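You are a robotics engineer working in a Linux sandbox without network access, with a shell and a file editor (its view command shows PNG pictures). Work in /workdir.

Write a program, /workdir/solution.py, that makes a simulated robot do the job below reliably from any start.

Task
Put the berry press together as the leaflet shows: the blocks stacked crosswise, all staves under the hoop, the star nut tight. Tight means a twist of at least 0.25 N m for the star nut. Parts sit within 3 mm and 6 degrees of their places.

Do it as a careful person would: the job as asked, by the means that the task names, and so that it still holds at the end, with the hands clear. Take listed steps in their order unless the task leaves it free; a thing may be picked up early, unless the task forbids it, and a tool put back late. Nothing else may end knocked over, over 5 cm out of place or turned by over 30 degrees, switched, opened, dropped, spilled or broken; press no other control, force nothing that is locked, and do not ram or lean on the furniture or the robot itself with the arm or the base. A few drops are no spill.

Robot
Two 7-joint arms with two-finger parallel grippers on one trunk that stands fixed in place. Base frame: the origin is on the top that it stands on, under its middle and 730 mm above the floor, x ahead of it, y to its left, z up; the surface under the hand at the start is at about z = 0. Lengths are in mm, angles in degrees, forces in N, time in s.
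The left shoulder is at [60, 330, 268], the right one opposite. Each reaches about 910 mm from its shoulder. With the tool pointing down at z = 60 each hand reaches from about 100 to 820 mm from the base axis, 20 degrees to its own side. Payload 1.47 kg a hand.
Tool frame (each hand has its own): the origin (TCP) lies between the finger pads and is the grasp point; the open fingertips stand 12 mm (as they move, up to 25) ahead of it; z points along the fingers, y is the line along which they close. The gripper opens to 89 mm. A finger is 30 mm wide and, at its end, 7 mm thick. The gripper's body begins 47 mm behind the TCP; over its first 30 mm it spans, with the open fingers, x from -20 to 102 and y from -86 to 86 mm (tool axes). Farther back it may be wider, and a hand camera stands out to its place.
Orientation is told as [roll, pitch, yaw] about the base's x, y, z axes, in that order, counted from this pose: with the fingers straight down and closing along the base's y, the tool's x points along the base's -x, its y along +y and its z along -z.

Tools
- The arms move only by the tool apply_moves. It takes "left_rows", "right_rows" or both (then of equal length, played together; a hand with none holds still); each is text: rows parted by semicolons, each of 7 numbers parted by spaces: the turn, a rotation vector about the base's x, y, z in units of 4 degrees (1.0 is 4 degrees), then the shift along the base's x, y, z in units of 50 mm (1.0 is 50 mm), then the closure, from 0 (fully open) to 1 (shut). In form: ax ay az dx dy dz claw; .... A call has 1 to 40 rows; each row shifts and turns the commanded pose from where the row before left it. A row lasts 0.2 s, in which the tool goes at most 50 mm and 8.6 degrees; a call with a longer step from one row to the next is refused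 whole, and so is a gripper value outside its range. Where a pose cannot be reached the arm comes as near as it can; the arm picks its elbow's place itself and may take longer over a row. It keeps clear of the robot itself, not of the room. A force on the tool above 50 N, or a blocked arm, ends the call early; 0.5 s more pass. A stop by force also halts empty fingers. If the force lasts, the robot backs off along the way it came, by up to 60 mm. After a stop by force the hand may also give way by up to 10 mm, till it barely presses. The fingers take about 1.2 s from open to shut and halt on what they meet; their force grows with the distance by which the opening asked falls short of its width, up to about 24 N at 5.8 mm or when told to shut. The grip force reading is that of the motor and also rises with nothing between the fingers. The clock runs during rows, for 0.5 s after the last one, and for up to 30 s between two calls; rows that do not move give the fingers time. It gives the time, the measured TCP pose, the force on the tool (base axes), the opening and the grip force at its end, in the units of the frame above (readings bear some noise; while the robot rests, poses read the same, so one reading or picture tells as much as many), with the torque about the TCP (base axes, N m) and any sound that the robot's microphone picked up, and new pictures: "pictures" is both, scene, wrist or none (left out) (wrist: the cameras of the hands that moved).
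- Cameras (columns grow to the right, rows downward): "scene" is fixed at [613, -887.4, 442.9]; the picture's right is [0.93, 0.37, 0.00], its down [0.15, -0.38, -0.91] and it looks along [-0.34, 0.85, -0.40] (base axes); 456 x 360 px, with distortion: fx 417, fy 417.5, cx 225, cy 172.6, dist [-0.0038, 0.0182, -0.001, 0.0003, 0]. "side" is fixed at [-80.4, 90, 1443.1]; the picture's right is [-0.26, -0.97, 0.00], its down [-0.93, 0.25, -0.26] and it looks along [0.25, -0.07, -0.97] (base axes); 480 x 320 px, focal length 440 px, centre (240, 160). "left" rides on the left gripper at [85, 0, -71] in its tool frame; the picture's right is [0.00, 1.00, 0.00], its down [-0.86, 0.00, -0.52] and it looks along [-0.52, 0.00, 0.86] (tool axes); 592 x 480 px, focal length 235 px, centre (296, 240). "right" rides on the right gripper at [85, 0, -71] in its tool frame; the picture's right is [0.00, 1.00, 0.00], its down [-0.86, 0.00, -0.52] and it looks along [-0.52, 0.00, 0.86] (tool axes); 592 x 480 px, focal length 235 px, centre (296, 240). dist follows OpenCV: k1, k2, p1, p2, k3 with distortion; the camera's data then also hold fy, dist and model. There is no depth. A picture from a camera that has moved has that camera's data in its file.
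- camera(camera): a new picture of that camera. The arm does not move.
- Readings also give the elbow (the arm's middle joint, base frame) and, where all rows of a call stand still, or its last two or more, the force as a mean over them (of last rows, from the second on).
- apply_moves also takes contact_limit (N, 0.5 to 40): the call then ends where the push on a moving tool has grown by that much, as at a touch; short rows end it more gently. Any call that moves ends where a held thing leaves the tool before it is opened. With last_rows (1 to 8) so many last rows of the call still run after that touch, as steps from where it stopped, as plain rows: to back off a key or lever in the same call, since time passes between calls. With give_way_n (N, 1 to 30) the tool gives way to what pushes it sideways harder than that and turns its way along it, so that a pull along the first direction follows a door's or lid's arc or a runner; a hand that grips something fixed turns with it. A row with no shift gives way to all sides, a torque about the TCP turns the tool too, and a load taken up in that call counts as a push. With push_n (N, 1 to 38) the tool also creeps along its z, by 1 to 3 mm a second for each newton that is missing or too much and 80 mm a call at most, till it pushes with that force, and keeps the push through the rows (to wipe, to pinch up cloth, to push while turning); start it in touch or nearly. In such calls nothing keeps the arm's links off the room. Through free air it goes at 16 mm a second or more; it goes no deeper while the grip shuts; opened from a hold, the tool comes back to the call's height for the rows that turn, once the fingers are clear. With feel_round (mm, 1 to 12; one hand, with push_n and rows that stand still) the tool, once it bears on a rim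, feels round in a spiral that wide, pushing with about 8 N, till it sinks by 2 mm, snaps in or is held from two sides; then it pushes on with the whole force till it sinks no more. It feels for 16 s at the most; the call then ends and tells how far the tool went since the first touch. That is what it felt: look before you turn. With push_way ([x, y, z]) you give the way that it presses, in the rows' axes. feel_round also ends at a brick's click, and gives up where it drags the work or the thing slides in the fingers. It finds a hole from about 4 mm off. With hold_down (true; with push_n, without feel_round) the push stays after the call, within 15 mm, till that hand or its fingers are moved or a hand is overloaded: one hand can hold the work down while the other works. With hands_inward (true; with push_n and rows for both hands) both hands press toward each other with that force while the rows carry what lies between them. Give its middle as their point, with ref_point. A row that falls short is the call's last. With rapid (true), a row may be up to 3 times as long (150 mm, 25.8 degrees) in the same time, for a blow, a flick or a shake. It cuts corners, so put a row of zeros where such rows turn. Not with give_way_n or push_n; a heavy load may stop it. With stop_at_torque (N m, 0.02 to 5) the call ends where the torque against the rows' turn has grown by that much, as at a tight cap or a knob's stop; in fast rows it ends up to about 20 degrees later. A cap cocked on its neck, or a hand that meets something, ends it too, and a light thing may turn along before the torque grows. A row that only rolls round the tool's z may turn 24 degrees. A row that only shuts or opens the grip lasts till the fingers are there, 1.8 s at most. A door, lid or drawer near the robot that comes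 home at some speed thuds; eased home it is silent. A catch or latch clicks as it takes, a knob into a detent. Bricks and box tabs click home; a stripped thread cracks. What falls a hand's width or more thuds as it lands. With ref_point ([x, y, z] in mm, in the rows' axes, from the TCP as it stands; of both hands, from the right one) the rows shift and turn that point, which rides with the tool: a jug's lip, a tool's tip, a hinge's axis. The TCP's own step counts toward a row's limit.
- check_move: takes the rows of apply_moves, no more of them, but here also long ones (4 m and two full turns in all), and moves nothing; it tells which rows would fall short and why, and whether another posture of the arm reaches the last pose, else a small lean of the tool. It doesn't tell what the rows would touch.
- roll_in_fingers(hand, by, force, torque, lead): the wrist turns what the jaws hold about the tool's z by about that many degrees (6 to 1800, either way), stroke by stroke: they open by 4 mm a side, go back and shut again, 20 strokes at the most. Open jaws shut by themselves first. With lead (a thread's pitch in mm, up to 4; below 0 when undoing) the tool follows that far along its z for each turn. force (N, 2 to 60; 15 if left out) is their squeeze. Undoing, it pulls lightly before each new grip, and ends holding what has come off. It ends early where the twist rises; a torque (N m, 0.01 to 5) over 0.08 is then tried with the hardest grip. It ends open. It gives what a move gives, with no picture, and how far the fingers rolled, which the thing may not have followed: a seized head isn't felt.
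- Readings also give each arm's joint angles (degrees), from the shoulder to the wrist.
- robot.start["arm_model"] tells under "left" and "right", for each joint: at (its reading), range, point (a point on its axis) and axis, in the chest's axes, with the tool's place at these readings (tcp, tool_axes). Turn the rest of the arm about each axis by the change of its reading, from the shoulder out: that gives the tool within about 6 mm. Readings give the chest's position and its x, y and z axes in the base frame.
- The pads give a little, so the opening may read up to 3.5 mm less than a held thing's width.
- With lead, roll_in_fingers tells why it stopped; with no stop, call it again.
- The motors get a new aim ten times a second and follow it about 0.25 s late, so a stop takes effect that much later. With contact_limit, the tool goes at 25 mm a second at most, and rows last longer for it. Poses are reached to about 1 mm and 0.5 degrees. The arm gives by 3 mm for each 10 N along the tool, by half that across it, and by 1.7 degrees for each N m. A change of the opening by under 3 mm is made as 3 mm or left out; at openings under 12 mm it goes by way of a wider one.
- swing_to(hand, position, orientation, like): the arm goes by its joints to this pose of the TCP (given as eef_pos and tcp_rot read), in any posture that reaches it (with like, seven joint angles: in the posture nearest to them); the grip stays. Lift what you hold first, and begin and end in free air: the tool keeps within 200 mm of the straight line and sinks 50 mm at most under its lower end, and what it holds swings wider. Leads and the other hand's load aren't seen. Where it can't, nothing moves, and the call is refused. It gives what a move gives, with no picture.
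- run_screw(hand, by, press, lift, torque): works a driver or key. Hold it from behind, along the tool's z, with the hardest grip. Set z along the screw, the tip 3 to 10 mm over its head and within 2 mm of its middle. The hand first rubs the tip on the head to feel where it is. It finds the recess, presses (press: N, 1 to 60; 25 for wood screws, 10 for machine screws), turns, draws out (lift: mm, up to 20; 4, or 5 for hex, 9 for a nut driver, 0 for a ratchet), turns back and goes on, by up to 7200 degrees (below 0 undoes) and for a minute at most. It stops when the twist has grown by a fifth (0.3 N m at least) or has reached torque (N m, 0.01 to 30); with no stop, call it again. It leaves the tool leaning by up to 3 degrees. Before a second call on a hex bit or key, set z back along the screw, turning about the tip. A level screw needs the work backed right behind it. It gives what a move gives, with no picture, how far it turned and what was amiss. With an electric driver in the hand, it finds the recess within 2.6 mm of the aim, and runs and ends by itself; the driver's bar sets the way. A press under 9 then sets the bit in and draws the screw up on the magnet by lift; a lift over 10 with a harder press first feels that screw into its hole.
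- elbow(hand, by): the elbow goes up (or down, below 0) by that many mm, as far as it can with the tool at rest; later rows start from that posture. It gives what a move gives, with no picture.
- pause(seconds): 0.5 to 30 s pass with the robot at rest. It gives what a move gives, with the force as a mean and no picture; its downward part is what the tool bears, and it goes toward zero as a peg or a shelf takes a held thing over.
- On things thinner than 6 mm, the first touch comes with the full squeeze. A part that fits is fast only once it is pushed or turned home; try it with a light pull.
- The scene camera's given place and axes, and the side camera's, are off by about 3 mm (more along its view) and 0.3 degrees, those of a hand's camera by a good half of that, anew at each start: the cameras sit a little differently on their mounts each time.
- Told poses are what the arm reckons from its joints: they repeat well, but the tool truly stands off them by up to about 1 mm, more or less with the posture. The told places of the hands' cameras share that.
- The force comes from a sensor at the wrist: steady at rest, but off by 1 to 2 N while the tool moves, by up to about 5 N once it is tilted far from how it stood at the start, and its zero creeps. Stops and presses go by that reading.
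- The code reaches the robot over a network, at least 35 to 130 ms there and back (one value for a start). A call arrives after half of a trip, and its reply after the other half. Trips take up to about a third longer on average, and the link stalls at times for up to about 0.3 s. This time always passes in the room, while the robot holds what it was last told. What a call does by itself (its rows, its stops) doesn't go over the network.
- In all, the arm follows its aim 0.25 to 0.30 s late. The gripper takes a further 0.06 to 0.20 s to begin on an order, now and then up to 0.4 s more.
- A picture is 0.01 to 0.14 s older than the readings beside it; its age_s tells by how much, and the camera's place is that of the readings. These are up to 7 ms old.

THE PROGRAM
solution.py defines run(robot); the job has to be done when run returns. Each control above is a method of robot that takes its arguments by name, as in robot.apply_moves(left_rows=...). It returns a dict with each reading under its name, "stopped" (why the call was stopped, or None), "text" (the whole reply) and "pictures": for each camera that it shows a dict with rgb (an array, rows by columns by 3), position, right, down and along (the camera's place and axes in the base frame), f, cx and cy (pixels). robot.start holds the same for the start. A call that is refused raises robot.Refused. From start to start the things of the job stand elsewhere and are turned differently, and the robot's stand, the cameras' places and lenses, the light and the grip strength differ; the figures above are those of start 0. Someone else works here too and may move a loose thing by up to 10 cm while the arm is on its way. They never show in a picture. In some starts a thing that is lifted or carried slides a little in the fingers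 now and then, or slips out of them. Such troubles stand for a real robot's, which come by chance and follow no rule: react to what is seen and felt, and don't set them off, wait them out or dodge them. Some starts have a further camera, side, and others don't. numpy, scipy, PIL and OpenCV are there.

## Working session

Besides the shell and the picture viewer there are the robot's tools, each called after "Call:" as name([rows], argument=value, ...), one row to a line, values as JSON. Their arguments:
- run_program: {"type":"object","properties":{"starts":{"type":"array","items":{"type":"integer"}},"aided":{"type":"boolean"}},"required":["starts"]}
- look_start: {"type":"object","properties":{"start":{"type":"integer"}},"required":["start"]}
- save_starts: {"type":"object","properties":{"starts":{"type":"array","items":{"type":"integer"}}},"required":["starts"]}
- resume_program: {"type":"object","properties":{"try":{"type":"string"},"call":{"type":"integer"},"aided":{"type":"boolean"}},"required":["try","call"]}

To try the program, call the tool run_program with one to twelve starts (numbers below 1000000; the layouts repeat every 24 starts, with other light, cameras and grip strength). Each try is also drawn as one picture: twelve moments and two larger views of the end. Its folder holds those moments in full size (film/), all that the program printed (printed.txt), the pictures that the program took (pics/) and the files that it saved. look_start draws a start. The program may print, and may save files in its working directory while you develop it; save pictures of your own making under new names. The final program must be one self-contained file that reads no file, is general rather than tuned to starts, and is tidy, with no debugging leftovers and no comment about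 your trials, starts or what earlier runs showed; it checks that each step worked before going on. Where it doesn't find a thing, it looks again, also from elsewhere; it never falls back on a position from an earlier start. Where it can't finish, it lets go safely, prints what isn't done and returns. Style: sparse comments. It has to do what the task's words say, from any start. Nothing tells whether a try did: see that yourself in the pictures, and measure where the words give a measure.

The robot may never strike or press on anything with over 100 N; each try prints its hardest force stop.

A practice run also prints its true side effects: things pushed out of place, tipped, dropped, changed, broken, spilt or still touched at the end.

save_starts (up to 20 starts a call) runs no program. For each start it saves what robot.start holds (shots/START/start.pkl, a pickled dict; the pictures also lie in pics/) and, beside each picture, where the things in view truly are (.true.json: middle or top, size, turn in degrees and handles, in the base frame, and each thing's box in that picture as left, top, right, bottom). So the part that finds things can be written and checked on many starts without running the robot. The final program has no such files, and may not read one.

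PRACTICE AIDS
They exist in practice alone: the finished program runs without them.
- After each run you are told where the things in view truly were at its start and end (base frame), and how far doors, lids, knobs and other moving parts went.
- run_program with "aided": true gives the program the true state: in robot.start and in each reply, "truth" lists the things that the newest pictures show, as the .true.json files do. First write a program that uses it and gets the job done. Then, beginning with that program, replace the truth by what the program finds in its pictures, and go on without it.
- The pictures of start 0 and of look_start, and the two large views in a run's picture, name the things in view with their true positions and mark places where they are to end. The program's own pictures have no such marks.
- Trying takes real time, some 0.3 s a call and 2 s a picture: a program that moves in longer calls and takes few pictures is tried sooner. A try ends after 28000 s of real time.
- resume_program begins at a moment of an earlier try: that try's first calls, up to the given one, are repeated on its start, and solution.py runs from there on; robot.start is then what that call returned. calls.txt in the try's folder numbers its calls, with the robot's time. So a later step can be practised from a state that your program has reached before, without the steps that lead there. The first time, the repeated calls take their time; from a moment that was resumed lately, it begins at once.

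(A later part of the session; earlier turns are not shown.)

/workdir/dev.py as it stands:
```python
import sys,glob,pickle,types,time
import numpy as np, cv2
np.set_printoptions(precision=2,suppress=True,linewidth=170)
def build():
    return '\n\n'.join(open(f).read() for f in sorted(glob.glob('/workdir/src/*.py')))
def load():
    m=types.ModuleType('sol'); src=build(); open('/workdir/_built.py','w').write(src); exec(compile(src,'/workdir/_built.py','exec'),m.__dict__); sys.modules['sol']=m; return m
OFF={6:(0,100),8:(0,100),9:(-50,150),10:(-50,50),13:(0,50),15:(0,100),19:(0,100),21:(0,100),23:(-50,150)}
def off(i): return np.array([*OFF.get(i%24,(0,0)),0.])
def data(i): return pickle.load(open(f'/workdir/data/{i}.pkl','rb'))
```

```bash
cd /workdir && cat src/c_shapes.py src/d_vision.py
```

```text
# ---------------------------------------------------------------- shapes

MAT, MAT_HALF = 8.0, vec(163.5, 419)
SLOT_RADIUS, SLOT_FLOOR, RING_TOP, SPINDLE_TOP = 64.0, 28.2, 43.0, 125.3
NUT_HEIGHT, NUT_ON_TIP = 47.0, 121.0


class Shape:
    """A thing's edges (to see it), skin points (to keep clear of it) and inner boxes (which hide others)."""

    def __init__(self, name, count=1, colour=None, convincing=0.5):
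        self.name, self.count, self.colour, self.convincing = name, count, colour, convincing
        self.points, self.tangents, self.skin = np.empty((3, 0, 3))
        self.faces, self.solids = np.empty((2, 0, 2, 3))
        self.smooth = np.empty(0, bool)

    def line(self, start, end, faces, step, smooth=False):
        length = norm(end - start)
        count = max(4 if length > 10 else 1, round(length / step))
        self.points = np.r_[self.points, start + np.outer((np.arange(count) + 0.5) / count, end - start)]
        self.tangents = np.r_[self.tangents, [unit(end - start)] * count]
        self.faces = np.r_[self.faces, [faces] * count]
        self.smooth = np.r_[self.smooth, [smooth] * count]

    def wall(self, corners, low, high, step=5.0):
        """A round wall, which shows an edge only where it turns away from the eye."""
        outward = unit(np.cross(np.roll(corners, -1, 0) - corners, EZ))
        for corner, faces in zip(corners, zip(np.roll(outward, 1, 0), outward)):
            self.line(corner + low * EZ, corner + high * EZ, faces, step, smooth=True)
        return self

    def outline(self, corners, z, step=6.0, up=EZ, closed=True):
        """A level edge that runs with the material on its left."""
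        corners = corners + z * EZ
        for a, b in list(zip(corners, np.roll(corners, -1, 0)))[:None if closed else -1]:
            outward = unit(np.cross(b - a, EZ))
            self.line(a, b, (up, outward), step)
        return self

    def pad(self, corners, low, high, step=4.0):
        """Skin on the walls and the top of a convex prism."""
        middle = corners.mean(0)
        rim = np.concatenate([np.linspace(a, b, int(norm(b - a) / step) + 1, endpoint=False)
                              for a, b in zip(corners, np.roll(corners, -1, 0))])
        walls = [rim + z * EZ for z in np.linspace(low, high, int((high - low) / step / 1.5) + 2)]
        rings = np.linspace(0, 1, int(norm(rim - middle).min() / step / 2) + 1, endpoint=False)
        top = [middle + share * (rim[::2] - middle) + high * EZ for share in rings]
        self.skin = np.concatenate([self.skin, *walls, *top])
        return self

    def rings(self, radii, z):
        self.skin = np.concatenate([self.skin] + [circle(radius, step=4) + z * EZ for radius in radii])
        return self

    def solid(self, half_x, half_y, low, high, x=0.0, y=0.0):
        self.solids = np.r_[self.solids, [[(x, y, (low + high) / 2), (half_x, half_y, (high - low) / 2)]]]
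        return self

    def middle(self):
        return (self.skin.min(0) + self.skin.max(0)) / 2

    def radius(self):
        return norm(self.skin - self.middle).max()

    def core(self):
        """Points a little under the skin."""
        inside = self.middle + np.clip(self.skin - self.middle, -self.inset, self.inset)
        return inside[::1 + len(inside) // 300]

    def inset(self):
        return np.maximum(np.ptp(self.skin, axis=0) / 2 - 3, 0)

    def box(self, size, step=7.0, skin_step=4.0, rounding=0.6):
        self.half = vec(*size) / 2
        x, y, z = self.half - rounding
        corners = oblong(x, y)
        self.outline(corners, z, step).outline(corners, -z, step, up=-EZ)
        for corner in corners:
            self.line(corner - z * EZ, corner + z * EZ, np.diag(np.sign(corner))[:2], step)
        x, y, z = self.half
        return self.pad(oblong(x, y), -z, z, skin_step).solid(x, y, -z, z)


def wooden(low, high, r, g, b):
    hue = np.degrees(np.arctan2(g - b, r - g))
    return np.sum((hue > low) & (hue < high) & (r - b > 0.07 * (r + g + b))) / (0.9 * len(r) + 1)


def colourless(r, g, b):
    return np.sum(np.abs(r - b) < 0.1 * (r + g + b + 30)) / (0.35 * len(r) + 1)


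def oblong(x, y):
    return vec((x, y, 0), (-x, y, 0), (-x, -y, 0), (x, -y, 0))


def circle(radius, first=0.0, last=360.0, step=5.0):
    count = max(12, int(np.radians(abs(last - first)) * radius / step))
    return polar(radius, np.linspace(first, last, count, endpoint=abs(last - first) < 360))


def make_press():
    press = Shape('base', convincing=0.3)
    press.outline(circle(79.1, step=8), RING_TOP, 8).outline(polar(54.2, np.arange(360, 0, -18)), RING_TOP, 9)
    for k in range(10):
        slot = flat(0, 0, 0, 36 * k)(oblong(6.35, 15.9)[::-1] + SLOT_RADIUS * EX)
        press.outline(slot, RING_TOP, 7)
    press.outline(circle(97.2, -168, 168, 8), 41.2, 8, closed=False)
    press.outline(circle(91.7, 168, -168, 8), 41.2, 8, closed=False)
    for side in (-1, 1):
        wall = oblong(12, 2) + vec(-109, 15.5 * side, 0)
        press.outline(wall, 41.2, 4).pad(wall, 25, 42)
    press.wall(circle(4.9), 50, SPINDLE_TOP - 2, 8).outline(circle(4.8), SPINDLE_TOP)
    press.pad(circle(5), SLOT_FLOOR, SPINDLE_TOP)
    press.pad(circle(97), 10, SLOT_FLOOR).rings((54, 62, 70, 79, 92, 97), RING_TOP).rings((54, 97), 36)
    for side in (-75, 75):
        press.solid(3, 14, SLOT_FLOOR, RING_TOP, x=side).solid(14, 3, SLOT_FLOOR, RING_TOP, y=side)
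    return press.solid(68, 68, 15, SLOT_FLOOR)


def make_plate():
    arc = circle(50.7, 1, 179)
    notch = vec((-14.9, 0.7, 0), (-5.7, 12.15, 0), (5.7, 12.15, 0), (14.9, 0.7, 0))
    outline = np.r_[arc, notch]
    plate = Shape('half plate', 2, convincing=0.46).outline(outline, 16).outline(outline, 0, 7, up=-EZ)
    return plate.pad(arc, 0, 16).solid(32, 12, 0, 16, y=25)


def make_nut():
    angles = np.arange(0, 360, 7.5)
    lobes, rim = (polar(radius + 1.88 * np.cos(np.radians(6 * angles)), angles) for radius in (22.9, 23.8))
    nut, barrel = Shape('star nut', 1, colourless, 0.38), circle(13.9, step=4)
    nut.outline(lobes, 46.5).outline(rim, 27.1, up=-EZ).outline(barrel, -1.2, up=-EZ)
    nut.wall(barrel, 0, 20, 4).wall(polar(25.7, np.arange(0, 360, 60)), 28.5, 44.5, 4)
    nut.pad(lobes, 28, NUT_HEIGHT).pad(circle(13), 0, 28)
    return nut.solid(9, 9, 0, 28).solid(14, 14, 28, 45).solid(20, 6, 29, 45).solid(6, 20, 29, 45)


def make_rack():
    rack = Shape('rack', 2, convincing=0.42).box((270, 32, 20), 10, rounding=0)
    for k in range(-2, 3):
        rack.outline(oblong(16.5, 6.7)[::-1] + 54 * k * EX, 10, 8)
    return rack


PRESS, PLATE, NUT, RACK = make_press(), make_plate(), make_nut(), make_rack()
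STRAINER = Shape('strainer').outline(circle(52), 3).outline(circle(10.6, step=3), 19).outline(circle(6.1)[::-1], 19)
STRAINER.pad(circle(52), 0, 3).pad(circle(10.6), 3, 19).solid(36, 36, 0, 3)
DISC = Shape('thrust disc').outline(circle(29, step=3), 10).outline(circle(29, step=4), 0, up=-EZ)
DISC.outline(circle(8)[::-1], 10).pad(circle(29), 0, 10)
DISC.solid(7, 18, 0, 10, x=15).solid(7, 18, 0, 10, x=-15).solid(18, 7, 0, 10, y=15).solid(18, 7, 0, 10, y=-15)
HOOP = Shape('hoop').outline(circle(77.6), 18).outline(circle(56.5)[::-1], 18)
HOOP.outline(circle(77.6, step=8), 0, 8, up=-EZ).rings([77.6], 0).rings([77.6], 9).rings((56.5, 67, 77.6), 18)
BLOCK = Shape('block', 4, functools.partial(wooden, 4, 35)).box((74, 22, 26), 6)
STAVE = Shape('stave', 10, functools.partial(wooden, 22, 80), 0.53).box((31, 12, 100), 6, rounding=0.75)
BOARD = Shape('leaflet', convincing=0.42).box((420, 305, 4), 12, 5, 0).solid(210, 150, -80, 1)
BOARD_SLOPE = 60.0
UNDERLAY = Shape('mat', convincing=0.3).outline(oblong(*MAT_HALF), MAT, 15)
UNDERLAY.skin = Shape('rim').outline(oblong(*MAT_HALF), MAT, 4).points


def make_stand():
    """The robot's camera mast and the feet of its arms."""
    stand = Shape('stand').pad(circle(46), 0, 55).pad(oblong(74, 26) - 6 * EX, 60, 105, 6)
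    stand.pad(circle(30) - 30 * EX, 100, 300, 8)
    for y in (-330, 330):
        stand.pad(circle(64) + (60, y, 0), 0, 13).pad(circle(52) + (60, y, 0), 13, 150, 6)
        stand.pad(circle(64) + (60, y, 0), 150, 330, 8).solid(42, 42, 14, 300, 60, y)
    return stand.solid(32, 32, 0, 85).solid(74, 26, 85, 104, -6)


STAND = make_stand()


class Thing:
    def __init__(self, shape, pose, score=0.0):
        self.shape, self.pose, self.score = shape, pose, score
        self.seat, self.moves, self.level = None, 0, False

    @property
    def skin(self):
        return self.pose(self.shape.skin)

    @property
    def middle(self):
        return self.pose(self.shape.middle)


def hand_boxes(opening):
    """Middles and half sizes of the boxes that enclose the gripper; the first four are the fingers."""
    gap, tip = opening / 2, reach(opening)
    spans = [((-15, side * gap, tip - back), (15, side * (gap + thick), tip - front))
             for front, back, thick in ((0, 10, 7), (10, 40, 12)) for side in (-1, 1)]
    spans += [((-15, side * min(gap, 20), -60), (15, side * (gap + thick), tip - front))
              for front, thick in ((40, 24), (55, 41)) for side in (-1, 1)]
    spans += [((-20, -53, -72), (26, 53, -47)), ((-28, -53, -85), (30, 53, -72)), ((-38, -53, -160), (38, 53, -85)),
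              ((-58, -18, -115), (-35, 18, -80)), ((70, -15, -98), (104, 15, -60)), ((35, -8, -125), (85, 8, -85))]
    spans = np.array(spans, float)
    return spans.mean(1), np.abs(spans[:, 1] - spans[:, 0]) / 2


CORNERS = np.array(list(itertools.product((-1, 1), repeat=3)), float)


def hand_corners(opening):
    middles, halves = hand_boxes(opening)
    return middles[:, None] + halves[:, None] * CORNERS
# ---------------------------------------------------------------- vision

BINS = 12
NOISE = 4.0


class Mount:
    """How a hand camera sits, against the place that is told for it."""

    SPREAD = vec(1.5, 1.5, 2.5, 0.2, 0.2, 0.2)

    def __init__(self):
        self.error, self.white = np.zeros(6), np.ones(3)

    @property
    def pose(self):
        return Pose(self.error[:3], from_rotvec(self.error[3:]))


class View:
    def __init__(self, picture, mount, tool, opening):
        self.told = Pose(picture['position'], np.c_[picture['right'], picture['down'], picture['along']])
        self.f, self.centre = picture['f'], vec(picture['cx'], picture['cy']) - 0.5
        self.mount, self.tool = mount, tool
        self.rgb = np.ascontiguousarray(picture['rgb'])
        self.free = np.pad(np.ones(np.subtract(self.rgb.shape[:2], 10), bool), 5)
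        self.mask(*tool(hand_corners(opening)[:10]))

    @property
    def pose(self):
        return self.told @ self.mount.pose

    def project(self, points):
        p = self.pose.local(points)
        return self.centre + self.f * p[..., :2] / np.maximum(p[..., 2:], 1)

    def shows(self, points):
        u, v = np.clip(self.project(points).round(), 0, vec(*self.free.shape[::-1]) - 1).astype(int).T
        return self.free[v, u] & (norm(self.pose.t - points) < 600)

    def colours(self, points):
        u, v = self.project(points).round().astype(int).T
        return self.image[v, u].astype(float)

    def rays(self, pixels):
        return np.c_[(pixels - self.centre) / self.f, np.ones(len(pixels))] @ self.pose.R.T

    def mask(self, *bodies):
        """Leaves out what these convex bodies hide."""
        covered = np.zeros(self.free.shape, np.uint8)
        for points in bodies:
            cv2.fillConvexPoly(covered, cv2.convexHull(self.project(points).round().astype(np.int32)), 1)
        self.free &= cv2.dilate(covered, np.ones((5, 5), np.uint8)) == 0

    def image(self):
        return cv2.GaussianBlur(self.rgb, (7, 7), 0.6)

    def edges(self):
        """For each direction, how much an edge is at or near each pixel, at half the picture's size."""
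        image = cv2.GaussianBlur(self.rgb.astype(np.float32), (0, 0), 0.82)
        gx, gy = (cv2.Scharr(image, cv2.CV_32F, k, 1 - k, scale=1 / 32) for k in (1, 0))
        products = gx * gx, gy * gy, gx * gy
        xx, yy, xy = (cv2.GaussianBlur(v[..., 0] + v[..., 1] + v[..., 2], (0, 0), 0.6) for v in products)
        across, power = np.arctan2(2 * xy, xx - yy) / 2, np.hypot(2 * xy, xx - yy)
        v, u = np.indices(power.shape, np.float32)
        du, dv = np.cos(across), np.sin(across)
        ridge = power / (power + NOISE ** 2)
        for side in (-1, 1):
            ridge *= power >= cv2.remap(power, u + side * du, v + side * dv, cv2.INTER_LINEAR)
        ridge, across = (255 * ridge).astype(np.uint8), (np.degrees(across) % 180).astype(np.uint8)
        maps = []
        for k in range(BINS):
            agreement = 255 * np.sin(np.radians(np.arange(256) + 0.5) - k * np.pi / BINS) ** 16
            thin = cv2.multiply(ridge, cv2.LUT(across, agreement.astype(np.uint8)), scale=1 / 255)
            for share in (0.95, 0.7, 0.5):
                thin = np.maximum(thin, cv2.convertScaleAbs(cv2.dilate(thin, np.ones((3, 3), np.uint8)), alpha=share))
            maps.append(cv2.resize(thin, None, fx=0.5, fy=0.5, interpolation=cv2.INTER_AREA))
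        return np.array(maps)

    def segments(self):
        """Straight edges, each as the rays through its two ends."""
        found = [cv2.createLineSegmentDetector(quant=1.2).detect(self.rgb[..., k].copy())[0] for k in (0, 1)]
        ends = np.concatenate([f.reshape(-1, 2, 2) for f in found if f is not None] + [np.empty((0, 2, 2))])
        u, v = ends.mean(1).astype(int).T
        ends = ends[(norm(ends[:, 0] - ends[:, 1]) > 18) & self.free[v, u]]
        twin = np.triu(np.abs(ends[:, None] - ends).max((2, 3)) < 2.5, 1).any(0)
        return self.rays(ends[~twin].reshape(-1, 2)).reshape(-1, 2, 3)


def support(views, points, tangents, faces=None, smooth=None):
    """Edge evidence for these edge elements, summed over the views, and the number of views that show each."""
    total, seen = np.zeros((2, len(points)), np.float32)
    points, tangents = points.astype(np.float32), tangents.astype(np.float32)
    for view in views:
        camera = view.pose
        R, ray = camera.R.astype(np.float32), points - camera.t.astype(np.float32)
        x, y, z = (ray @ R).T
        z = np.maximum(z, 1)
        u, v = x / z * view.f + np.float32(view.centre[0] + 0.5), y / z * view.f + np.float32(view.centre[1] + 0.5)
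        rows, columns = view.free.shape
        i = np.flatnonzero((u > 0) & (u < columns) & (v > 0) & (v < rows) & (z < 520))
        i = i[view.free[v[i].astype(int), u[i].astype(int)]]
        if faces is not None:
            first, second = np.einsum('nkj,nj->kn', faces[i], ray[i]) < 0
            i = i[np.where(smooth[i], first ^ second, first | second)]
        a, b, c = (tangents[i] @ R).T
        direction = np.arctan2(b - y[i] / z[i] * c, a - x[i] / z[i] * c)
        bins = np.rint(direction * (BINS / np.pi)).astype(int) % BINS
        total[i] += view.edges[bins, v[i].astype(int) // 2, u[i].astype(int) // 2]
        seen[i] += 1
    return total / 255, seen


def rough_scores(views, shape, t, R, stride=1):
    pick = slice(None, None, stride)
    scores = []
    for k in range(0, len(t), 2000):
        back = R[k:k + 2000].transpose(0, 2, 1).astype(np.float32)
        points, tangents = shape.points[pick] @ back + t[k:k + 2000, None], shape.tangents[pick] @ back
        faces = shape.faces[pick].reshape(-1, 3).astype(np.float32) @ back
        smooth = np.tile(shape.smooth[pick], len(back))
        total, seen = support(views, points.reshape(-1, 3), tangents.reshape(-1, 3), faces.reshape(-1, 2, 3), smooth)
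        size = points.shape[1]
        scores.append(total.reshape(-1, size).sum(1) / (seen.reshape(-1, size).sum(1) + size / 4))
    return np.concatenate(scores) if scores else np.empty(0)


def hidden(eyes, points, things):
    """Which of the points the things hide from the eye that goes with each."""
    result = np.zeros(len(points), bool)
    for thing in things:
        start, way = thing.pose.local(points), (eyes - points) @ thing.pose.R
        way = np.where(np.abs(way) < 1e-6, 1e-6, way)
        for middle, half in thing.shape.solids:
            a, b = (middle - half - start) / way, (middle + half - start) / way
            near, far = np.minimum(a, b).max(1), np.maximum(a, b).min(1)
            result |= (near < far) & (far > 0.01) & (near < 1)
    return result


def around(thing, others):
    return [o for o in others if o is not thing and norm(o.pose.t - thing.pose.t) < 220 + o.shape.radius]


class Match:
    """A thing's edge points that the views should show, and the picture edges found next to them."""

    def __init__(self, thing, views, others=()):
        self.thing, self.views = thing, views
        shape, pose = thing.shape, thing.pose
        points, faces = pose(shape.points), shape.faces @ pose.R.T
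        self.cameras = [view.pose for view in views]
        chosen = [np.empty((0, 2), int)]
        for k, (view, camera) in enumerate(zip(views, self.cameras)):
            facing = np.einsum('nkj,nj->nk', faces, unit(camera.t - points))
            ok = view.shows(points) & np.where(shape.smooth, facing.prod(1) < 0, facing.max(1) > 0.05)
            ok &= np.abs(np.sum(unit(camera.t - points) * (shape.tangents @ pose.R.T), 1)) < 0.96
            chosen.append(np.c_[np.full(ok.sum(), k), np.flatnonzero(ok)])
        self.view, self.index = np.concatenate(chosen).T
        eyes = np.reshape([camera.t for camera in self.cameras], (-1, 3))
        clear = ~hidden(eyes[self.view], points[self.index], around(thing, others) + [thing] * (shape is NUT))
        self.view, self.index = self.view[clear], self.index[clear]

    def measure(self, span):
        """Seeks the edges up to span pixels off; sets their offsets, weights and pull on the points."""
        shape, pose = self.thing.shape, self.thing.pose
        R = np.array([camera.R for camera in self.cameras])[self.view]
        f = vec(*(view.f for view in self.views))[self.view, None]
        self.points = pose(shape.points[self.index])
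        self.local = p = np.einsum('nj,njk->nk', self.points - np.array([c.t for c in self.cameras])[self.view], R)
        t = np.einsum('nj,njk->nk', shape.tangents[self.index] @ pose.R.T, R)
        xy = p[:, :2] / p[:, 2:]
        along = unit(t[:, :2] - xy * t[:, 2:])
        across = along[:, ::-1] * (-1, 1)
        self.local_pull = np.c_[across, -np.sum(across * xy, 1)] * f / p[:, 2:]
        self.pull = np.einsum('njk,nk->nj', R, self.local_pull)
        steps = np.arange(-int(2 * span) - 4, int(2 * span) + 5) / 2
        spots = f * xy + np.array([view.centre for view in self.views])[self.view]
        grid = spots[:, None, None] + vec(-1.5, 0, 1.5)[:, None, None] * along[:, None, None]
        grid = (grid + steps[:, None] * across[:, None, None]).astype(np.float32)
        patch = np.empty((len(p), 3, len(steps), 3), np.float32)
        for k in np.unique(self.view):
            mine = self.view == k
            strip = cv2.remap(self.views[k].image, grid[mine].reshape(mine.sum(), -1, 2), None, cv2.INTER_LINEAR)
            patch[mine] = strip.reshape(mine.sum(), 3, -1, 3)
        profile = patch.mean(1)
        slope = np.sum(((profile[:, 3:] - profile[:, :-3]) / 1.5) ** 2, 2)
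        drift = np.sum(((patch[:, 2] - patch[:, 0]) / 3) ** 2, 2)[:, 2:-3]
        before, peak, after = slope[:, :-2], slope[:, 1:-1], slope[:, 2:]
        offsets = steps[2:-3] + 0.25 + 0.25 * np.clip((after - before) / (2 * peak - before - after + 1e-6), -1, 1)
        quality = peak / (peak + 4 * drift + NOISE ** 2) * ((peak >= before) & (peak > after))
        liking = quality * (peak + 1) ** 0.1 / (1 + (offsets / (0.6 * span)) ** 2)
        best = np.arange(len(p)), liking.argmax(1)
        self.offset, self.quality = offsets[best], quality[best]
        self.weight = self.quality / (1 + (self.offset / (0.4 * span)) ** 2) ** (1 if span > 2.5 else 2)
        self.closeness = (quality / (1 + (offsets / 1.1) ** 4)).max(1)
        return self

    def jacobian(self):
        return np.c_[self.pull, np.radians(np.cross(self.points - self.thing.pose.t, self.pull))]

    @property
    def score(self):
        return self.closeness.sum() / (len(self.closeness) + 15)

    def score_across(self, axis):
        """The score of those edges that a shift across this axis would move."""
        weights = 1 - (unit(self.pull) @ axis) ** 2
        return weights @ self.closeness / (weights.sum() + 1)

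    @property
    def coverage(self):
        return len(self.index) / np.sum(~self.thing.shape.smooth)


ANY = vec(20, 20, 20, 20, 20, 20)
LEVEL = vec(20, 20, 5, 0.01, 0.01, 20)
SLIDING = vec(3, 3, 0.01, 0.01, 0.01, 1)
EDGE_SPREAD = 1.0


def fit(thing, views, others=(), spread=ANY, spans=(6, 6, 4, 4, 3, 2, 2), axes=np.eye(3)):
    """Moves the thing onto its edges, as far as the spread (mm and degrees about the axes) lets it."""
    origin, frame = thing.pose, np.kron(np.eye(2), axes)
    prior = frame @ np.diag(spread ** -2.0) @ frame.T
    for k, span in enumerate(spans):
        if k % 3 == 0:
            match = Match(thing, views, others)
        if len(match.index) < 10:
            break
        J, weight = match.measure(span).jacobian(), match.weight / EDGE_SPREAD ** 2
        moved = np.r_[thing.pose.t - origin.t, rotvec(thing.pose.R @ origin.R.T)]
        step = np.linalg.solve(J.T * weight @ J + prior + 0.02 * np.eye(6), J.T * weight @ match.offset - prior @ moved)
        thing.pose = Pose(thing.pose.t + step[:3], from_rotvec(step[3:]) @ thing.pose.R)
    return rate(thing, views, others)


def rate(thing, views, others=()):
    match = Match(thing, views, others)
    thing.score = match.measure(2).score * tint(thing, views, others) if len(match.index) else 0.0
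    return match


def tint(thing, views, others):
    """How well the thing's inside has its colour in the pictures."""
    if thing.shape.colour is None:
        return 1.0
    points, eyes, places, colours = thing.pose(thing.shape.core[::7]), [], [], []
    for view in views:
        shown = points[view.shows(points)]
        eyes.append(np.broadcast_to(view.pose.t, shown.shape))
        places.append(shown)
        colours.append(view.colours(shown) / view.mount.white)
    open_to_view = ~hidden(np.concatenate(eyes), np.concatenate(places), around(thing, others))
    return min(1.0, thing.shape.colour(*np.concatenate(colours)[open_to_view].T))


def calibrate(things, views, others, spreads):
    """Fits the things and the cameras' mounts together."""
    mounts = list({id(view.mount): view.mount for view in views}.values())
    owner = np.array([mounts.index(view.mount) for view in views])
    prior = np.concatenate([Mount.SPREAD] * len(mounts) + spreads) ** -2.0
    for span in (5, 4, 3, 3, 2, 2, 2):
        H, g = np.diag(prior), np.zeros(len(prior))
        g[:6 * len(mounts)] = -prior[:6 * len(mounts)] * np.concatenate([m.error for m in mounts])
        for k, thing in enumerate(things, len(mounts)):
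            match = Match(thing, views, others)
            if not len(match.index):
                continue
            J = np.zeros((len(match.index), len(prior)))
            J[:, 6 * k:6 * k + 6] = match.measure(span).jacobian()
            camera = -np.c_[match.local_pull, np.radians(np.cross(match.local, match.local_pull))]
            for m in range(len(mounts)):
                J[:, 6 * m:6 * m + 6] = camera * (owner[match.view] == m)[:, None]
            H += J.T * match.weight @ J
            g += J.T * match.weight @ match.offset
        steps = np.linalg.solve(H, g).reshape(-1, 6)
        for mount, step in zip(mounts, steps):
            mount.error += step
        for thing, step in zip(things, steps[len(mounts):]):
            thing.pose = Pose(thing.pose.t + step[:3], from_rotvec(step[3:]) @ thing.pose.R)


def balance(views, mat):
    """Takes the grey mat as each camera's white."""
    points = mat.pose(vec(*itertools.product(range(-140, 141, 20), range(-400, 401, 20), [MAT])))
    for mount in {view.mount for view in views}:
        colours = np.vstack([view.colours(points[view.shows(points)]) for view in views if view.mount is mount]) + 1
        shares = colours / colours.mean(1, keepdims=True)
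        mount.white = np.median(shares[np.ptp(shares, axis=1) < 0.35], 0)
```

```bash
cd /workdir && cat src/e_search.py; cat t_plate.py; cat ed.py; cat rl.py
```

```text
# ---------------------------------------------------------------- finding things

def edge_lines(views, region, top):
    """Straight edges in space, from pairs of views and borne out by the others."""
    low, high = np.r_[region[0], -6], np.r_[region[1], top]
    eyes = np.array([view.pose.t for view in views])
    lines, owners = [], []
    for a, view in enumerate(views):
        rays = view.segments
        apart = norm(eyes - eyes[a])
        for b in [b for b in np.argsort(apart) if apart[b] > 40][:7]:
            other = views[b].segments
            planes = unit(np.cross(other[:, 0], other[:, 1]))
            depth = (planes @ (eyes[b] - eyes[a])) / (rays @ planes.T + 1e-9)
            height = eyes[a, 2] + depth * rays[:, :, 2:]
            crossing = np.abs(unit(np.cross(rays[:, 0], rays[:, 1])) @ planes.T) < 0.985
            i, j = np.nonzero(((height > low[2]) & (height < top) & (depth > 0)).all(1) & crossing)
            ends = eyes[a] + depth[i, :, j][..., None] * rays[i]
            first, last = unit(other[j, 0]), unit(other[j, 1])
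            place = np.einsum('nkj,nj->nk', unit(ends - eyes[b]) - first[:, None], last - first)
            place /= norm(last - first)[:, None] ** 2
            shared = np.minimum(place.max(1), 1) - np.maximum(place.min(1), 0)
            keep = (shared > 0.6 * np.maximum(np.ptp(place, axis=1), 1)) & ((ends > low) & (ends < high)).all((1, 2))
            keep &= norm(ends[:, 0] - ends[:, 1]) > 35
            lines.append(ends[keep])
            owners.append(a * 10000 + i[keep])
    lines, owners = np.concatenate(lines + [np.empty((0, 2, 3))]), np.concatenate(owners + [[]])
    way = lines[:, 1] - lines[:, 0]
    points = lines[:, :1] + np.linspace(0.08, 0.92, 8)[:, None] * way[:, None]
    total, seen = support(views, points.reshape(-1, 3), np.repeat(unit(way), 8, 0))
    score = total.reshape(-1, 8).sum(1) / (seen.reshape(-1, 8).sum(1) + 8)
    order = np.argsort(-score)
    order = order[np.sort(np.unique(owners[order], return_index=True)[1])]
    kept = np.empty((0, 2, 3))
    for line in lines[order[score[order] > 0.3]]:
        if not (np.minimum(norm(kept - line).max(1), norm(kept - line[::-1]).max(1)) < 5).any():
            kept = np.r_[kept, [line]]
    return kept


def box_seeds(views, shape, lines, ceiling):
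    """For each line, the best pose of a box that has it as a long edge."""
    long_axis = int(shape.half.argmax())
    axes = np.roll(np.eye(3), -long_axis, 1)
    length, wide, thick = shape.half @ axes
    lengths = norm(lines[:, 1] - lines[:, 0])
    t, R, owners = [], [], []
    for k in np.flatnonzero((lengths > 0.9 * length) & (lengths < 2.2 * length)):
        start, end = lines[k]
        d = unit(end - start)
        u = unit(np.cross(d, EZ if abs(d[2]) < 0.9 else EX))
        across = polar(1, np.arange(0, 360, 10)) @ np.array([u, np.cross(d, u), d])
        frames = np.stack([np.tile(d, (36, 1)), across, np.cross(d, across)], 2)
        middles = [(start + end) / 2] if lengths[k] > 2 * length - 8 else [start + d * length, end - d * length]
        for middle, side in itertools.product(middles, (-1, 1)):
            centres = middle + frames @ vec(0, wide, side * thick)
            lowest = centres[:, 2] - np.abs(frames[:, 2]) @ (length, wide, thick)
            rests = (lowest > -6) & (lowest < ceiling)
            t.append(centres[rests])
            R.append(frames[rests] @ axes.T)
            owners.append(np.full(rests.sum(), k))
    if not t:
        return []
    t, R, owners = np.concatenate(t), np.concatenate(R), np.concatenate(owners)
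    scores = rough_scores(views, shape, t, R, stride=5)
    order = np.argsort(-scores)
    order = order[np.sort(np.unique(owners[order], return_index=True)[1])]
    return [Thing(shape, Pose(t[k], R[k]), scores[k]) for k in order]


def board_seeds(views, lines):
    seeds = []
    for start, end in lines:
        uphill = unit(end - start) * np.sign(end[2] - start[2])
        if abs(90 - angle(uphill, EZ) - BOARD_SLOPE) < 6 and norm(end - start) > 60:
            R = turn(EZ, heading(uphill) - 90) @ turn(EX, BOARD_SLOPE)
            foot = start + uphill * (3 - start[2]) / uphill[2]
            seeds += [Pose(foot + R @ (BOARD.half * (side, 1, -1)), R) for side in (-1, 1)]
    scores = rough_scores(views, BOARD, np.array([p.t for p in seeds]), np.array([p.R for p in seeds]))
    return [Thing(BOARD, pose, score) for pose, score in zip(seeds, scores)]


class Planes:
    """Evidence for level edges at given heights, on a grid over a region."""

    CELL, WAYS = 2.5, 8

    def __init__(self, views, region):
        self.views, self.maps = views, {}
        xs, ys = (np.arange(a, b, self.CELL) for a, b in zip(*region))
        self.grid = np.stack(np.broadcast_arrays(xs[:, None], ys, 0.0), -1)

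    def at(self, z):
        if z not in self.maps:
            points = self.grid.reshape(-1, 3) + z * EZ
            ways = polar(1, np.arange(self.WAYS) * 180 / self.WAYS)
            sums = [support(self.views, points, np.tile(way, (len(points), 1))) for way in ways]
            self.maps[z] = np.reshape([total / (seen + 0.7) for total, seen in sums], (-1, *self.grid.shape[:2]))
        return self.maps[z]

    def seeds(self, shape, R, z, yaws, count):
        """The best poses of the shape, turned by R and then by each yaw, with its top outline at z."""
        points, tangents = shape.points @ R.T, shape.tangents @ R.T
        level = np.abs(tangents[:, 2]) < 0.1
        heights, numbers = np.unique(points[level, 2].round() + 1e-3, return_counts=True)
        top = heights[np.argmax(numbers + heights * 0.1)]
        pick = np.flatnonzero(level & (np.abs(points[:, 2] - top) < 3))
        pick = pick[::1 + len(pick) // 60]
        rim = int(norm(points[pick, :2]).max() / self.CELL) + 2
        evidence = np.pad(self.at(z), ((0, 0), (rim, rim), (rim, rim)))
        rows, columns = self.grid.shape[:2]
        best, best_yaw = np.zeros((2, rows, columns), np.float32)
        for yaw in yaws:
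            cells = np.rint(points[pick] @ turn(EZ, yaw).T / self.CELL).astype(int) + rim
            ways = np.rint((heading(tangents[pick].T) + yaw) * self.WAYS / 180).astype(int) % self.WAYS
            score = sum(evidence[k, i:i + rows, j:j + columns] for (i, j, _), k in zip(cells, ways)) / len(pick)
            best_yaw[score > best] = yaw
            best = np.maximum(best, score)
        i, j = np.nonzero((best == cv2.dilate(best, np.ones((7, 7)))) & (best > 0.15))
        peaks = [(i[k], j[k]) for k in np.argsort(-best[i, j])[:count]]
        return [Thing(shape, Pose(self.grid[peak] + (z - top) * EZ, turn(EZ, best_yaw[peak]) @ R), best[peak])
                for peak in peaks]


def usual_rests(shape):
    """Turn, height of the top outline and yaws to try, for the ways in which the shape usually lies."""
    upright, half_turn = np.eye(3), np.arange(0, 180, 7.5)
    return {PRESS: [(upright, 50, np.arange(0, 36, 6))],
            UNDERLAY: [(upright, 8, np.arange(-10, 11))],
            RACK: [(upright, 26, np.arange(0, 180, 3))],
            STRAINER: [(upright, 8, [0])],
            DISC: [(upright, 16, [0]), (upright, 8, [0])],
            HOOP: [(upright, 26, [0]), (upright, 16, [0])],
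            NUT: [(upright, 50, np.arange(0, 60, 10))],
            PLATE: [(upright, z, np.arange(0, 360, 7.5)) for z in (16, 26)],
            BLOCK: [(R, 26, half_turn) for R in (upright, turn(EX, 90))],
            STAVE: [(upright, 104, half_turn), (turn(EX, 90), 16, half_turn)]}[shape]


def odd_rests(shape):
    tilts = {NUT: (0, 75, 90, 180), STRAINER: (0, 15, 155), HOOP: (0, 15, 180), DISC: (0, 20, 90), PLATE: (0, 15)}
    rolls = (0, 30) if shape is NUT else (0,)
    return [turn(EY, tilt) @ turn(EZ, roll) for tilt in tilts.get(shape, ()) for roll in rolls]


def overlap(a, b, depth=4.0):
    """Whether two things would have to pass through each other."""
    if UNDERLAY in (a.shape, b.shape):
        return a.shape is b.shape
    if norm(a.middle - b.middle) > a.shape.radius + b.shape.radius:
        return False
    both_upright = abs(a.pose.R[2, 2] * b.pose.R[2, 2]) > 0.95
    if both_upright and {a.shape, b.shape} in ({RACK, STAVE}, {PRESS, STAVE}, {HOOP, STAVE}):
        return False
    for first, second in ((a, b), (b, a)):
        points = second.pose.local(first.pose(first.shape.core))
        if any((box_distance(points - middle, half) < 3 - depth).any() for middle, half in second.shape.solids):
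            return True
    return a.shape is b.shape and norm(a.middle - b.middle) < 9


def alike(a, b):
    return norm(a.middle - b.middle) < 7 and (np.abs(np.sum(a.pose.R * b.pose.R, 0)) > 0.95).all()


def polish(thing, views, others):
    """Tries the poses next to this one in which a box matches nearly as well."""
    k = int(thing.shape.half.argmax())
    along, wide, thick = np.roll(np.eye(3), -k, 0)
    rolls = [Pose(R=turn(along, by)) for by in (90, 25, -25)]
    shifts = [Pose(by * way) for by in (-5, 5) for way in (along, wide, thick)]
    for change in rolls + shifts:
        rival = Thing(thing.shape, thing.pose @ change)
        fit(rival, views, [o for o in others if o is not thing], spans=(5, 4, 3, 2, 2))
        if rival.score > thing.score + 0.01 and rival.skin[:, 2].min() > -5:
            thing.pose, thing.score = rival.pose, rival.score


class Search:
    """Looks for things in a region that these views show, where they rest about as high as one of the floors."""

    def __init__(self, views, region, floors=(0,), convincing=None):
        self.views, self.region, self.floors, self.convincing = views, region, floors, convincing or {}
        self.planes, self.ceiling = Planes(views, region), max(floors) + 45

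    def rests(self, thing):
        return thing.shape is UNDERLAY or -5 < thing.skin[:, 2].min() < self.ceiling

    def lines(self):
        return edge_lines(self.views, self.region, 290)

    def seeds(self, shape):
        if shape is BOARD:
            return board_seeds(self.views, self.lines)
        seeds = [seed for R, z, yaws in usual_rests(shape) for floor in self.floors
                 for seed in self.planes.seeds(shape, R, z + floor, yaws, 20 * shape.count)]
        if shape in (BLOCK, STAVE):
            low_lines = self.lines[self.lines[:, :, 2].max(1) < self.ceiling + 90]
            seeds += box_seeds(self.views, shape, low_lines, self.ceiling)
        return seeds

    def stray_seeds(self, shape, known, floor):
        """Poses, lying any way round, where edges of all directions gather that no known thing accounts for."""
        grid, width = self.planes.grid, 0.55 * shape.radius / Planes.CELL
        taken = np.concatenate([t.pose(t.shape.points) if t.shape is UNDERLAY else t.skin for t in known])
        vacant = cKDTree(taken[:, :2]).query(grid[..., :2])[0] > (0 if floor else 10)
        busy = np.min([cv2.GaussianBlur(edges * vacant, (0, 0), width) for edges in self.planes.at(floor + 20)], 0)
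        i, j = np.nonzero(busy == cv2.dilate(busy, np.ones((17, 17))))
        turns = np.array([turn(EZ, yaw) @ R for R in odd_rests(shape) for yaw in range(0, 360, 15)])
        centres = -turns @ shape.middle
        centres[:, 2] = floor + 4 - (turns[:, 2] @ shape.skin.T).min(1)
        steps = vec(*itertools.product(range(-16, 17, 4), range(-16, 17, 4), [0]))
        seeds = []
        for k in np.argsort(-busy[i, j])[:15]:
            spot = grid[i[k], j[k]]
            views = sorted((v for v in self.views if v.shows(spot[None])[0]), key=lambda v: norm(v.pose.t - spot))[:4]
            t, R = (spot + steps[:, None] + centres).reshape(-1, 3), np.tile(turns, (len(steps), 1, 1))
            scores = rough_scores(views, shape, t, R, 1 + len(shape.points) // 70)
            seeds += [Thing(shape, Pose(t[n], R[n]), scores[n]) for n in np.argsort(-scores)[:12]]
        return seeds

    def choose(self, seeds, count, known):
        """The best matches, count at the most, that leave room for the known things and each other."""
        tried, found = [], []
        for seed in sorted(seeds, key=lambda thing: -thing.score):
            if len(tried) >= 10 + 12 * count or seed.score < 0.25:
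                break
            crowd = [other for other in tried if norm(seed.middle - other.middle) < 20]
            novel = len(crowd) < 4 and not any(alike(seed, other) for other in crowd)
            if novel and not any(overlap(seed, other, 6) for other in known):
                tried.append(seed)
        for thing in tried:
            fit(thing, self.views, known, LEVEL if thing.shape in (PRESS, UNDERLAY) else ANY)
        tried = [t for t in tried if t.shape is BOARD or (t.pose.t[:2] == np.clip(t.pose.t[:2], *self.region)).all()]
        while len(found) < count:
            tried = [t for t in tried
                     if t.score > 0.2 and self.rests(t) and not any(overlap(t, other) for other in found[-1:] or known)]
            for thing in tried:
                if found and norm(thing.pose.t - found[-1].pose.t) < 150:
                    rate(thing, self.views, known + found)
            best = max(tried, key=lambda thing: thing.score, default=None)
            if best is not None and best.shape in (BLOCK, STAVE):
                polish(best, self.views, known + found)
            if best is None or best.score < self.convincing.get(best.shape, best.shape.convincing):
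                break
            found.append(best)
        return found

    def find(self, shape, count, known, hints=()):
        hinted = [Thing(shape, hint.pose, 1.0) for hint in hints if hint.shape is shape]
        found = self.choose(self.seeds(shape) + hinted, count, known)
        if len(found) < count and odd_rests(shape):
            seeds = [seed for floor in self.floors for seed in self.stray_seeds(shape, known + found, floor)]
            found += self.choose(seeds, count - len(found), known + found)
        return found
from rl import *
import sys
def cols(thing,views,others):
    points=thing.pose(thing.shape.core[::7]); E=[];P=[];C=[]
    for v in views:
        s=points[v.shows(points)]; E.append(np.broadcast_to(v.pose.t,s.shape)); P.append(s); C.append(v.colours(s)/v.mount.white)
    ok=~hidden(np.concatenate(E),np.concatenate(P),around(thing,others)); return np.concatenate(C)[ok]
out=[]
for f in sorted(glob.glob('runs/0[45]*/log.txt')):
    run=f.split('/')[1]
    if int(run[:3])<44 or not glob.glob(f'runs/{run}/ov/*.state'): continue
    L=open(f).read().split('\n'); N=set(numbers(run))
    for l in L:
        if 'refine half plate' in l or 'load half plate' in l:
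            n=int(l[:4])
            if n not in N: continue
            try: J,arm,v=scene_at(run,n)
            except Exception as e: continue
            p=np.array(l.split('(')[1].split(')')[0].split(),float); t=near(J,p,PLATE)
            if norm(t.middle-p)>6: continue
            kind='load' if 'load' in l else 'press' if norm((p-J.scene.press.pose.t)[:2])<60 else 'mat'
            out.append((run,n,kind,cols(t,[v],J.scene.things)))
            if kind=='press' and sum(bool(k.seat) for k in J.scene.all(PLATE))==0:
                other=Thing(PLATE,t.pose@Pose(R=turn(EZ,180))); out.append((run,n,'false',cols(other,[v],J.scene.things)))
pickle.dump(out,open('/tmp/platecols.pkl','wb')); print(len(out))
def sub(f,a,b,c=1):
    f='/workdir/'+f; s=open(f).read(); assert s.count(a)>=1,(f,a); open(f,'w').write(s.replace(a,b,c))
def between(f,a,b,new):
    f='/workdir/'+f; s=open(f).read(); i=s.index(a); j=s.index(b,i) if b else len(s); open(f,'w').write(s[:i]+new+s[j:])
A,B,C,D,E,F,G,H,I,J=['src/'+n+'.py' for n in 'a_base b_arm c_shapes d_vision e_search f_plan g_scene h_pilot i_watch j_job'.split()]
from vt import *
import glob,os
def f1(v): return '('+' '.join('%.1f'%x for x in np.ravel(v))+')'
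class FR:
    def __init__(s,st): s.start=st
def state(run,n):
    f=[f for f in sorted(glob.glob(f'runs/{run}/ov/*.state')) if int(os.path.basename(f)[:4])<=n][-1]
    d=pickle.load(open(f,'rb')); J=Job(FR(d['start'])); J.scene.things[:]=[]
    for n,t,R,sc,lv,mv,seat in d['things']:
        k=Thing(SH[n],Pose(t,R),sc); k.level,k.moves=lv,mv; k.seat=STAGES[seat[0][0]].seats[seat[0][1]] if seat else None; J.scene.things.append(k)
    for a,e in zip(J.arms,d['arms']):
        a.mount.error,a.mount.white,a.claw,a.aim,a.width=e['error'],e['white'],e['claw'],Pose(*e['aim']),e['width']
    return J
def view(run,n,J=None):
    d=pickle.load(open(f'runs/{run}/ov/%04d.view'%n,'rb')); t,R=d['told']
    if J: m=J.arms[HANDS.index(d['hand'])].mount
    else: m=Mount(); m.error,m.white=d['error'],d['white']
    v=View(dict(position=t,right=R[:,0],down=R[:,1],along=R[:,2],f=d['f'],cx=d['centre'][0]+.5,cy=d['centre'][1]+.5,rgb=cv2.imdecode(d['jpg'],1)),m,Pose(*d['tool']),d['opening']); v.truth=d['truth']; v.hand=d['hand']; v.n=n
    return v
def numbers(run): return [int(os.path.basename(f)[:4]) for f in sorted(glob.glob(f'runs/{run}/ov/*.view'))]
def near(J,p,shape=None): return min([t for t in J.scene.things if shape in (None,t.shape)],key=lambda t:norm(t.middle-p))
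def scene_at(run,n):
    """job with the scene as it was at view n, and the view"""
    d=pickle.load(open(f'runs/{run}/ov/%04d.view'%n,'rb')); J=state(run,max(n,int(os.path.basename(sorted(glob.glob(f'runs/{run}/ov/*.state'))[0])[:4])))
    J.scene.things[:]=[]
    for nm,t,R,lv,seat in d['things']:
        k=Thing(SH[nm],Pose(t,R)); k.level=lv; k.seat=seat or None; J.scene.things.append(k)
    v=view(run,n,J); arm=J.arms[HANDS.index(d['hand'])]; arm.pose=arm.aim=v.tool; arm.opening=d['opening']; arm.load=None
    if d['hold']:
        nm,t,R,TR=d['hold']; arm.hold=Pose(t,R); arm.load=near(J,(v.tool@arm.hold)(SH[nm].middle),SH[nm]); arm.load.pose=v.tool@arm.hold
        arm.taken=Way(Pose(R=TR),Grasp(Pose(),0),0)
    return J,arm,v
NAME={'round strainer':STRAINER,'half pressing plate':PLATE,'press block':BLOCK,'red thrust disc':DISC,'basket stave':STAVE}
def err(t,truth):
    L=[k for k in truth if NAME.get(k['name']) is t.shape]
    if not L: return None
    k=min(L,key=lambda k:norm(np.array(k['centre'])-t.middle)); e=t.middle-k['centre']
    return e if norm(e)<30 else None
```

```bash
cd /workdir && cat > /tmp/pc.py <<'E'
import pickle,numpy as np
d=pickle.load(open('/tmp/platecols.pkl','rb'))
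import collections
S=collections.defaultdict(list)
for run,n,k,c in d:
    if len(c)<5: continue
    r,g,b=c.T
    sat=(r-b)/(r+g+b+1)
    hue=np.degrees(np.arctan2(g-b,r-g))
    S[k].append((np.median(sat),np.median(hue),np.mean(sat>0.04),np.mean(sat>0.07),np.median(r+g+b)/3,run,n,len(c)))
for k,v in S.items():
    a=np.array([x[:5] for x in v])
    print(k,len(v))
    for q in (0,1,5,25,50,75,95,99,100): print('  ',q,np.round(np.percentile(a,q,axis=0),3))
for k in ('mat','press','load'):
    for x in sorted(S[k],key=lambda x:x[3])[:4]: print(k,x)
for x in sorted(S['false'],key=lambda x:-x[3])[:6]: print('false',x)
E
python3 /tmp/pc.py
```

```text
mat 158
   0 [5.0000e-03 1.8586e+01 5.9000e-02 5.9000e-02 1.6667e+01]
   1 [ 0.059 20.233  0.608  0.516 17.039]
   5 [ 0.126 21.412  0.937  0.794 18.875]
   25 [ 0.265 23.862  1.     0.971 26.118]
   50 [ 0.285 24.969  1.     1.    32.413]
   75 [ 0.302 25.757  1.     1.    43.42 ]
   95 [ 0.336 27.196  1.     1.    78.842]
   99 [  0.364  27.586   1.      1.    116.979]
   100 [  0.368  61.432   1.      1.    118.673]
load 242
   0 [ 0.106 17.166  0.636  0.545 11.484]
   1 [ 0.157 18.668  0.939  0.8   13.755]
   5 [ 0.213 21.846  1.     0.906 15.788]
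   25 [ 0.252 23.8    1.     1.    21.146]
   50 [ 0.274 24.972  1.     1.    25.709]
   75 [ 0.327 25.908  1.     1.    30.929]
   95 [ 0.359 27.048  1.     1.    60.117]
   99 [  0.388  27.858   1.      1.    100.833]
   100 [  0.426  28.101   1.      1.    109.999]
press 139
   0 [ 0.035 20.973  0.471  0.235 13.385]
   1 [ 0.049 21.962  0.637  0.328 18.989]
   5 [ 0.1   22.656  0.879  0.735 21.309]
   25 [ 0.238 24.148  0.971  0.941 27.753]
   50 [ 0.276 25.161  1.     0.971 33.538]
   75 [ 0.334 25.897  1.     1.    43.641]
   95 [  0.36   27.17    1.      1.    123.547]
   99 [  0.404  28.49    1.      1.    150.499]
   100 [  0.427  31.088   1.      1.    180.051]
false 72
   0 [6.0000e-03 6.4880e+00 5.9000e-02 5.9000e-02 2.9361e+01]
   1 [7.0000e-03 1.0710e+01 8.0000e-02 5.9000e-02 3.1545e+01]
   5 [1.2000e-02 2.4068e+01 1.3400e-01 8.8000e-02 3.4135e+01]
   25 [ 0.046 30.211  0.522  0.348 44.91 ]
   50 [5.5000e-02 3.5405e+01 6.5900e-01 4.0900e-01 5.8755e+01]
   75 [6.1000e-02 3.9481e+01 8.2800e-01 4.5500e-01 7.8223e+01]
   95 [7.80000e-02 4.35460e+01 1.00000e+00 5.83000e-01 1.70164e+02]
   99 [8.60000e-02 4.44210e+01 1.00000e+00 6.13000e-01 2.06623e+02]
   100 [9.30000e-02 4.56960e+01 1.00000e+00 6.25000e-01 2.16094e+02]
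mat (np.float64(0.004723831197096117), np.float64(61.43248929119487), np.float64(0.058823529411764705), np.float64(0.058823529411764705), np.float64(35.173899705014755), '051_start96', 161, 34)
mat (np.float64(0.013022179174825165), np.float64(22.998261027191923), np.float64(0.35294117647058826), np.float64(0.2647058823529412), np.float64(36.91407537071254), '051_start87', 131, 34)
mat (np.float64(0.09378916132020196), np.float64(18.585966478647897), np.float64(0.8529411764705882), np.float64(0.7058823529411765), np.float64(86.24515870567717), '045_start52', 131, 34)
mat (np.float64(0.20188775079113544), np.float64(25.695436407308527), np.float64(0.9411764705882353), np.float64(0.7352941176470589), np.float64(66.38155786299434), '045_start47', 149, 34)
press (np.float64(0.04254331516837055), np.float64(20.97324775065143), np.float64(0.5588235294117647), np.float64(0.23529411764705882), np.float64(75.21504306383899), '052_start109', 511, 34)
press (np.float64(0.03543816638481439), np.float64(31.08843442958645), np.float64(0.47058823529411764), np.float64(0.29411764705882354), np.float64(130.96627551847783), '052_start109', 582, 34)
press (np.float64(0.058725322133299), np.float64(28.35242888403706), np.float64(0.8823529411764706), np.float64(0.38235294117647056), np.float64(180.05064543781359), '050_start81', 190, 34)
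press (np.float64(0.09883613215273168), np.float64(27.845991710557122), np.float64(0.8529411764705882), np.float64(0.7058823529411765), np.float64(124.47224537646264), '047_start67', 460, 34)
load (np.float64(0.1060433241114689), np.float64(17.166009568587913), np.float64(0.6363636363636364), np.float64(0.5454545454545454), np.float64(53.21657368329388), '047_start71', 157, 33)
load (np.float64(0.1415854662796037), np.float64(17.845439301332327), np.float64(0.9375), np.float64(0.59375), np.float64(46.874163683414395), '045_start47', 226, 32)
load (np.float64(0.2776494134518164), np.float64(23.557852533964354), np.float64(0.9393939393939394), np.float64(0.7878787878787878), np.float64(36.86188849389439), '050_start81', 164, 33)
load (np.float64(0.20340475187312246), np.float64(25.437486950216332), np.float64(0.9696969696969697), np.float64(0.8181818181818182), np.float64(76.21277056277056), '047_start67', 205, 33)
false (np.float64(0.09286405023143261), np.float64(36.899475611394124), np.float64(0.9583333333333334), np.float64(0.625), np.float64(45.257308572868574), '047_start72', 149, 24)
false (np.float64(0.07773153116004503), np.float64(40.345211487839784), np.float64(1.0), np.float64(0.6086956521739131), np.float64(42.149834277487315), '052_start103', 213, 23)
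false (np.float64(0.08300974813491405), np.float64(40.561849437283854), np.float64(0.8695652173913043), np.float64(0.6086956521739131), np.float64(32.84640879436996), '052_start111', 145, 23)
false (np.float64(0.07561830536840354), np.float64(38.823193790306966), np.float64(0.7916666666666666), np.float64(0.5833333333333334), np.float64(36.284064318118986), '050_start123', 217, 24)
false (np.float64(0.07953925615044949), np.float64(43.234486392018184), np.float64(0.8333333333333334), np.float64(0.5833333333333334), np.float64(34.23835788888157), '050_start93', 147, 24)
false (np.float64(0.07862198565927815), np.float64(40.33905591606241), np.float64(1.0), np.float64(0.5833333333333334), np.float64(36.08914373222745), '050_start99', 151, 24)
```

```bash
cd /workdir && cat solution.py | tail -40; python3 - <<'E'
import pickle
d=pickle.load(open('runs/053_start0/probe.pkl','rb'))
print(len(d)); print(d[0]); print(d[50])
E
```

```text
import sys; sys.path.insert(0,'/workdir')
import dev,re,pickle,numpy as np
S=dev.load(); globals().update({k:v for k,v in S.__dict__.items() if not k.startswith('__')})
def run(robot):
    arms=[Arm(robot,n) for n in HANDS]; out=[]
    for a in arms: a.swing(a.home,a.home_joints)
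    for a,o in (arms,arms[::-1]):
        col=o.chain.points[0]
        for yaw in (0,60,120,180,240,300):
            P=Pose((330,100*o.side,260),hand_down(yaw)); (q,),(ok,)=a.chain.solve([P])
            if not ok or not a.swing(P,q): continue
            for op in (30,):
                a.grip(op)
                for z in (60,130,200,270):
                    for b in (-80,-65,-50,-35,-20):
                        far=Pose(vec(*col[:2],z)+polar(300,b*o.side),P.R); end=Pose(vec(*col[:2],z)+polar(100,b*o.side),P.R)
                        t=robot.check_move(**a.rows([a.aim,far,end]))['text']
                        out.append((a.name,yaw,op,z,b,end.t,end.R,t))
        a.swing(a.home,a.home_joints)
    pickle.dump(out,open('probe.pkl','wb')); print(len(out))
240
('left', 0, 30, 60, -80, array([  77.29681777, -231.6952247 ,   60.        ]), array([[-1.,  0.,  0.],
       [ 0.,  1.,  0.],
       [ 0.,  0., -1.]]), 'left hand would fall short: row 2 (row 2: the arm would meet the other arm; short by 85.0 mm and 0.0 degrees; no clear posture reaches the last pose from here)')
('left', 120, 30, 200, -80, array([  77.29681777, -231.6952247 ,  200.        ]), array([[ 0.5      , -0.8660254,  0.       ],
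       [-0.8660254, -0.5      ,  0.       ],
       [ 0.       ,  0.       , -1.       ]]), 'left hand would fall short: row 2 (row 2: the arm would meet the other arm; short by 115.0 mm and 0.0 degrees; no clear posture reaches the last pose from here)')
```

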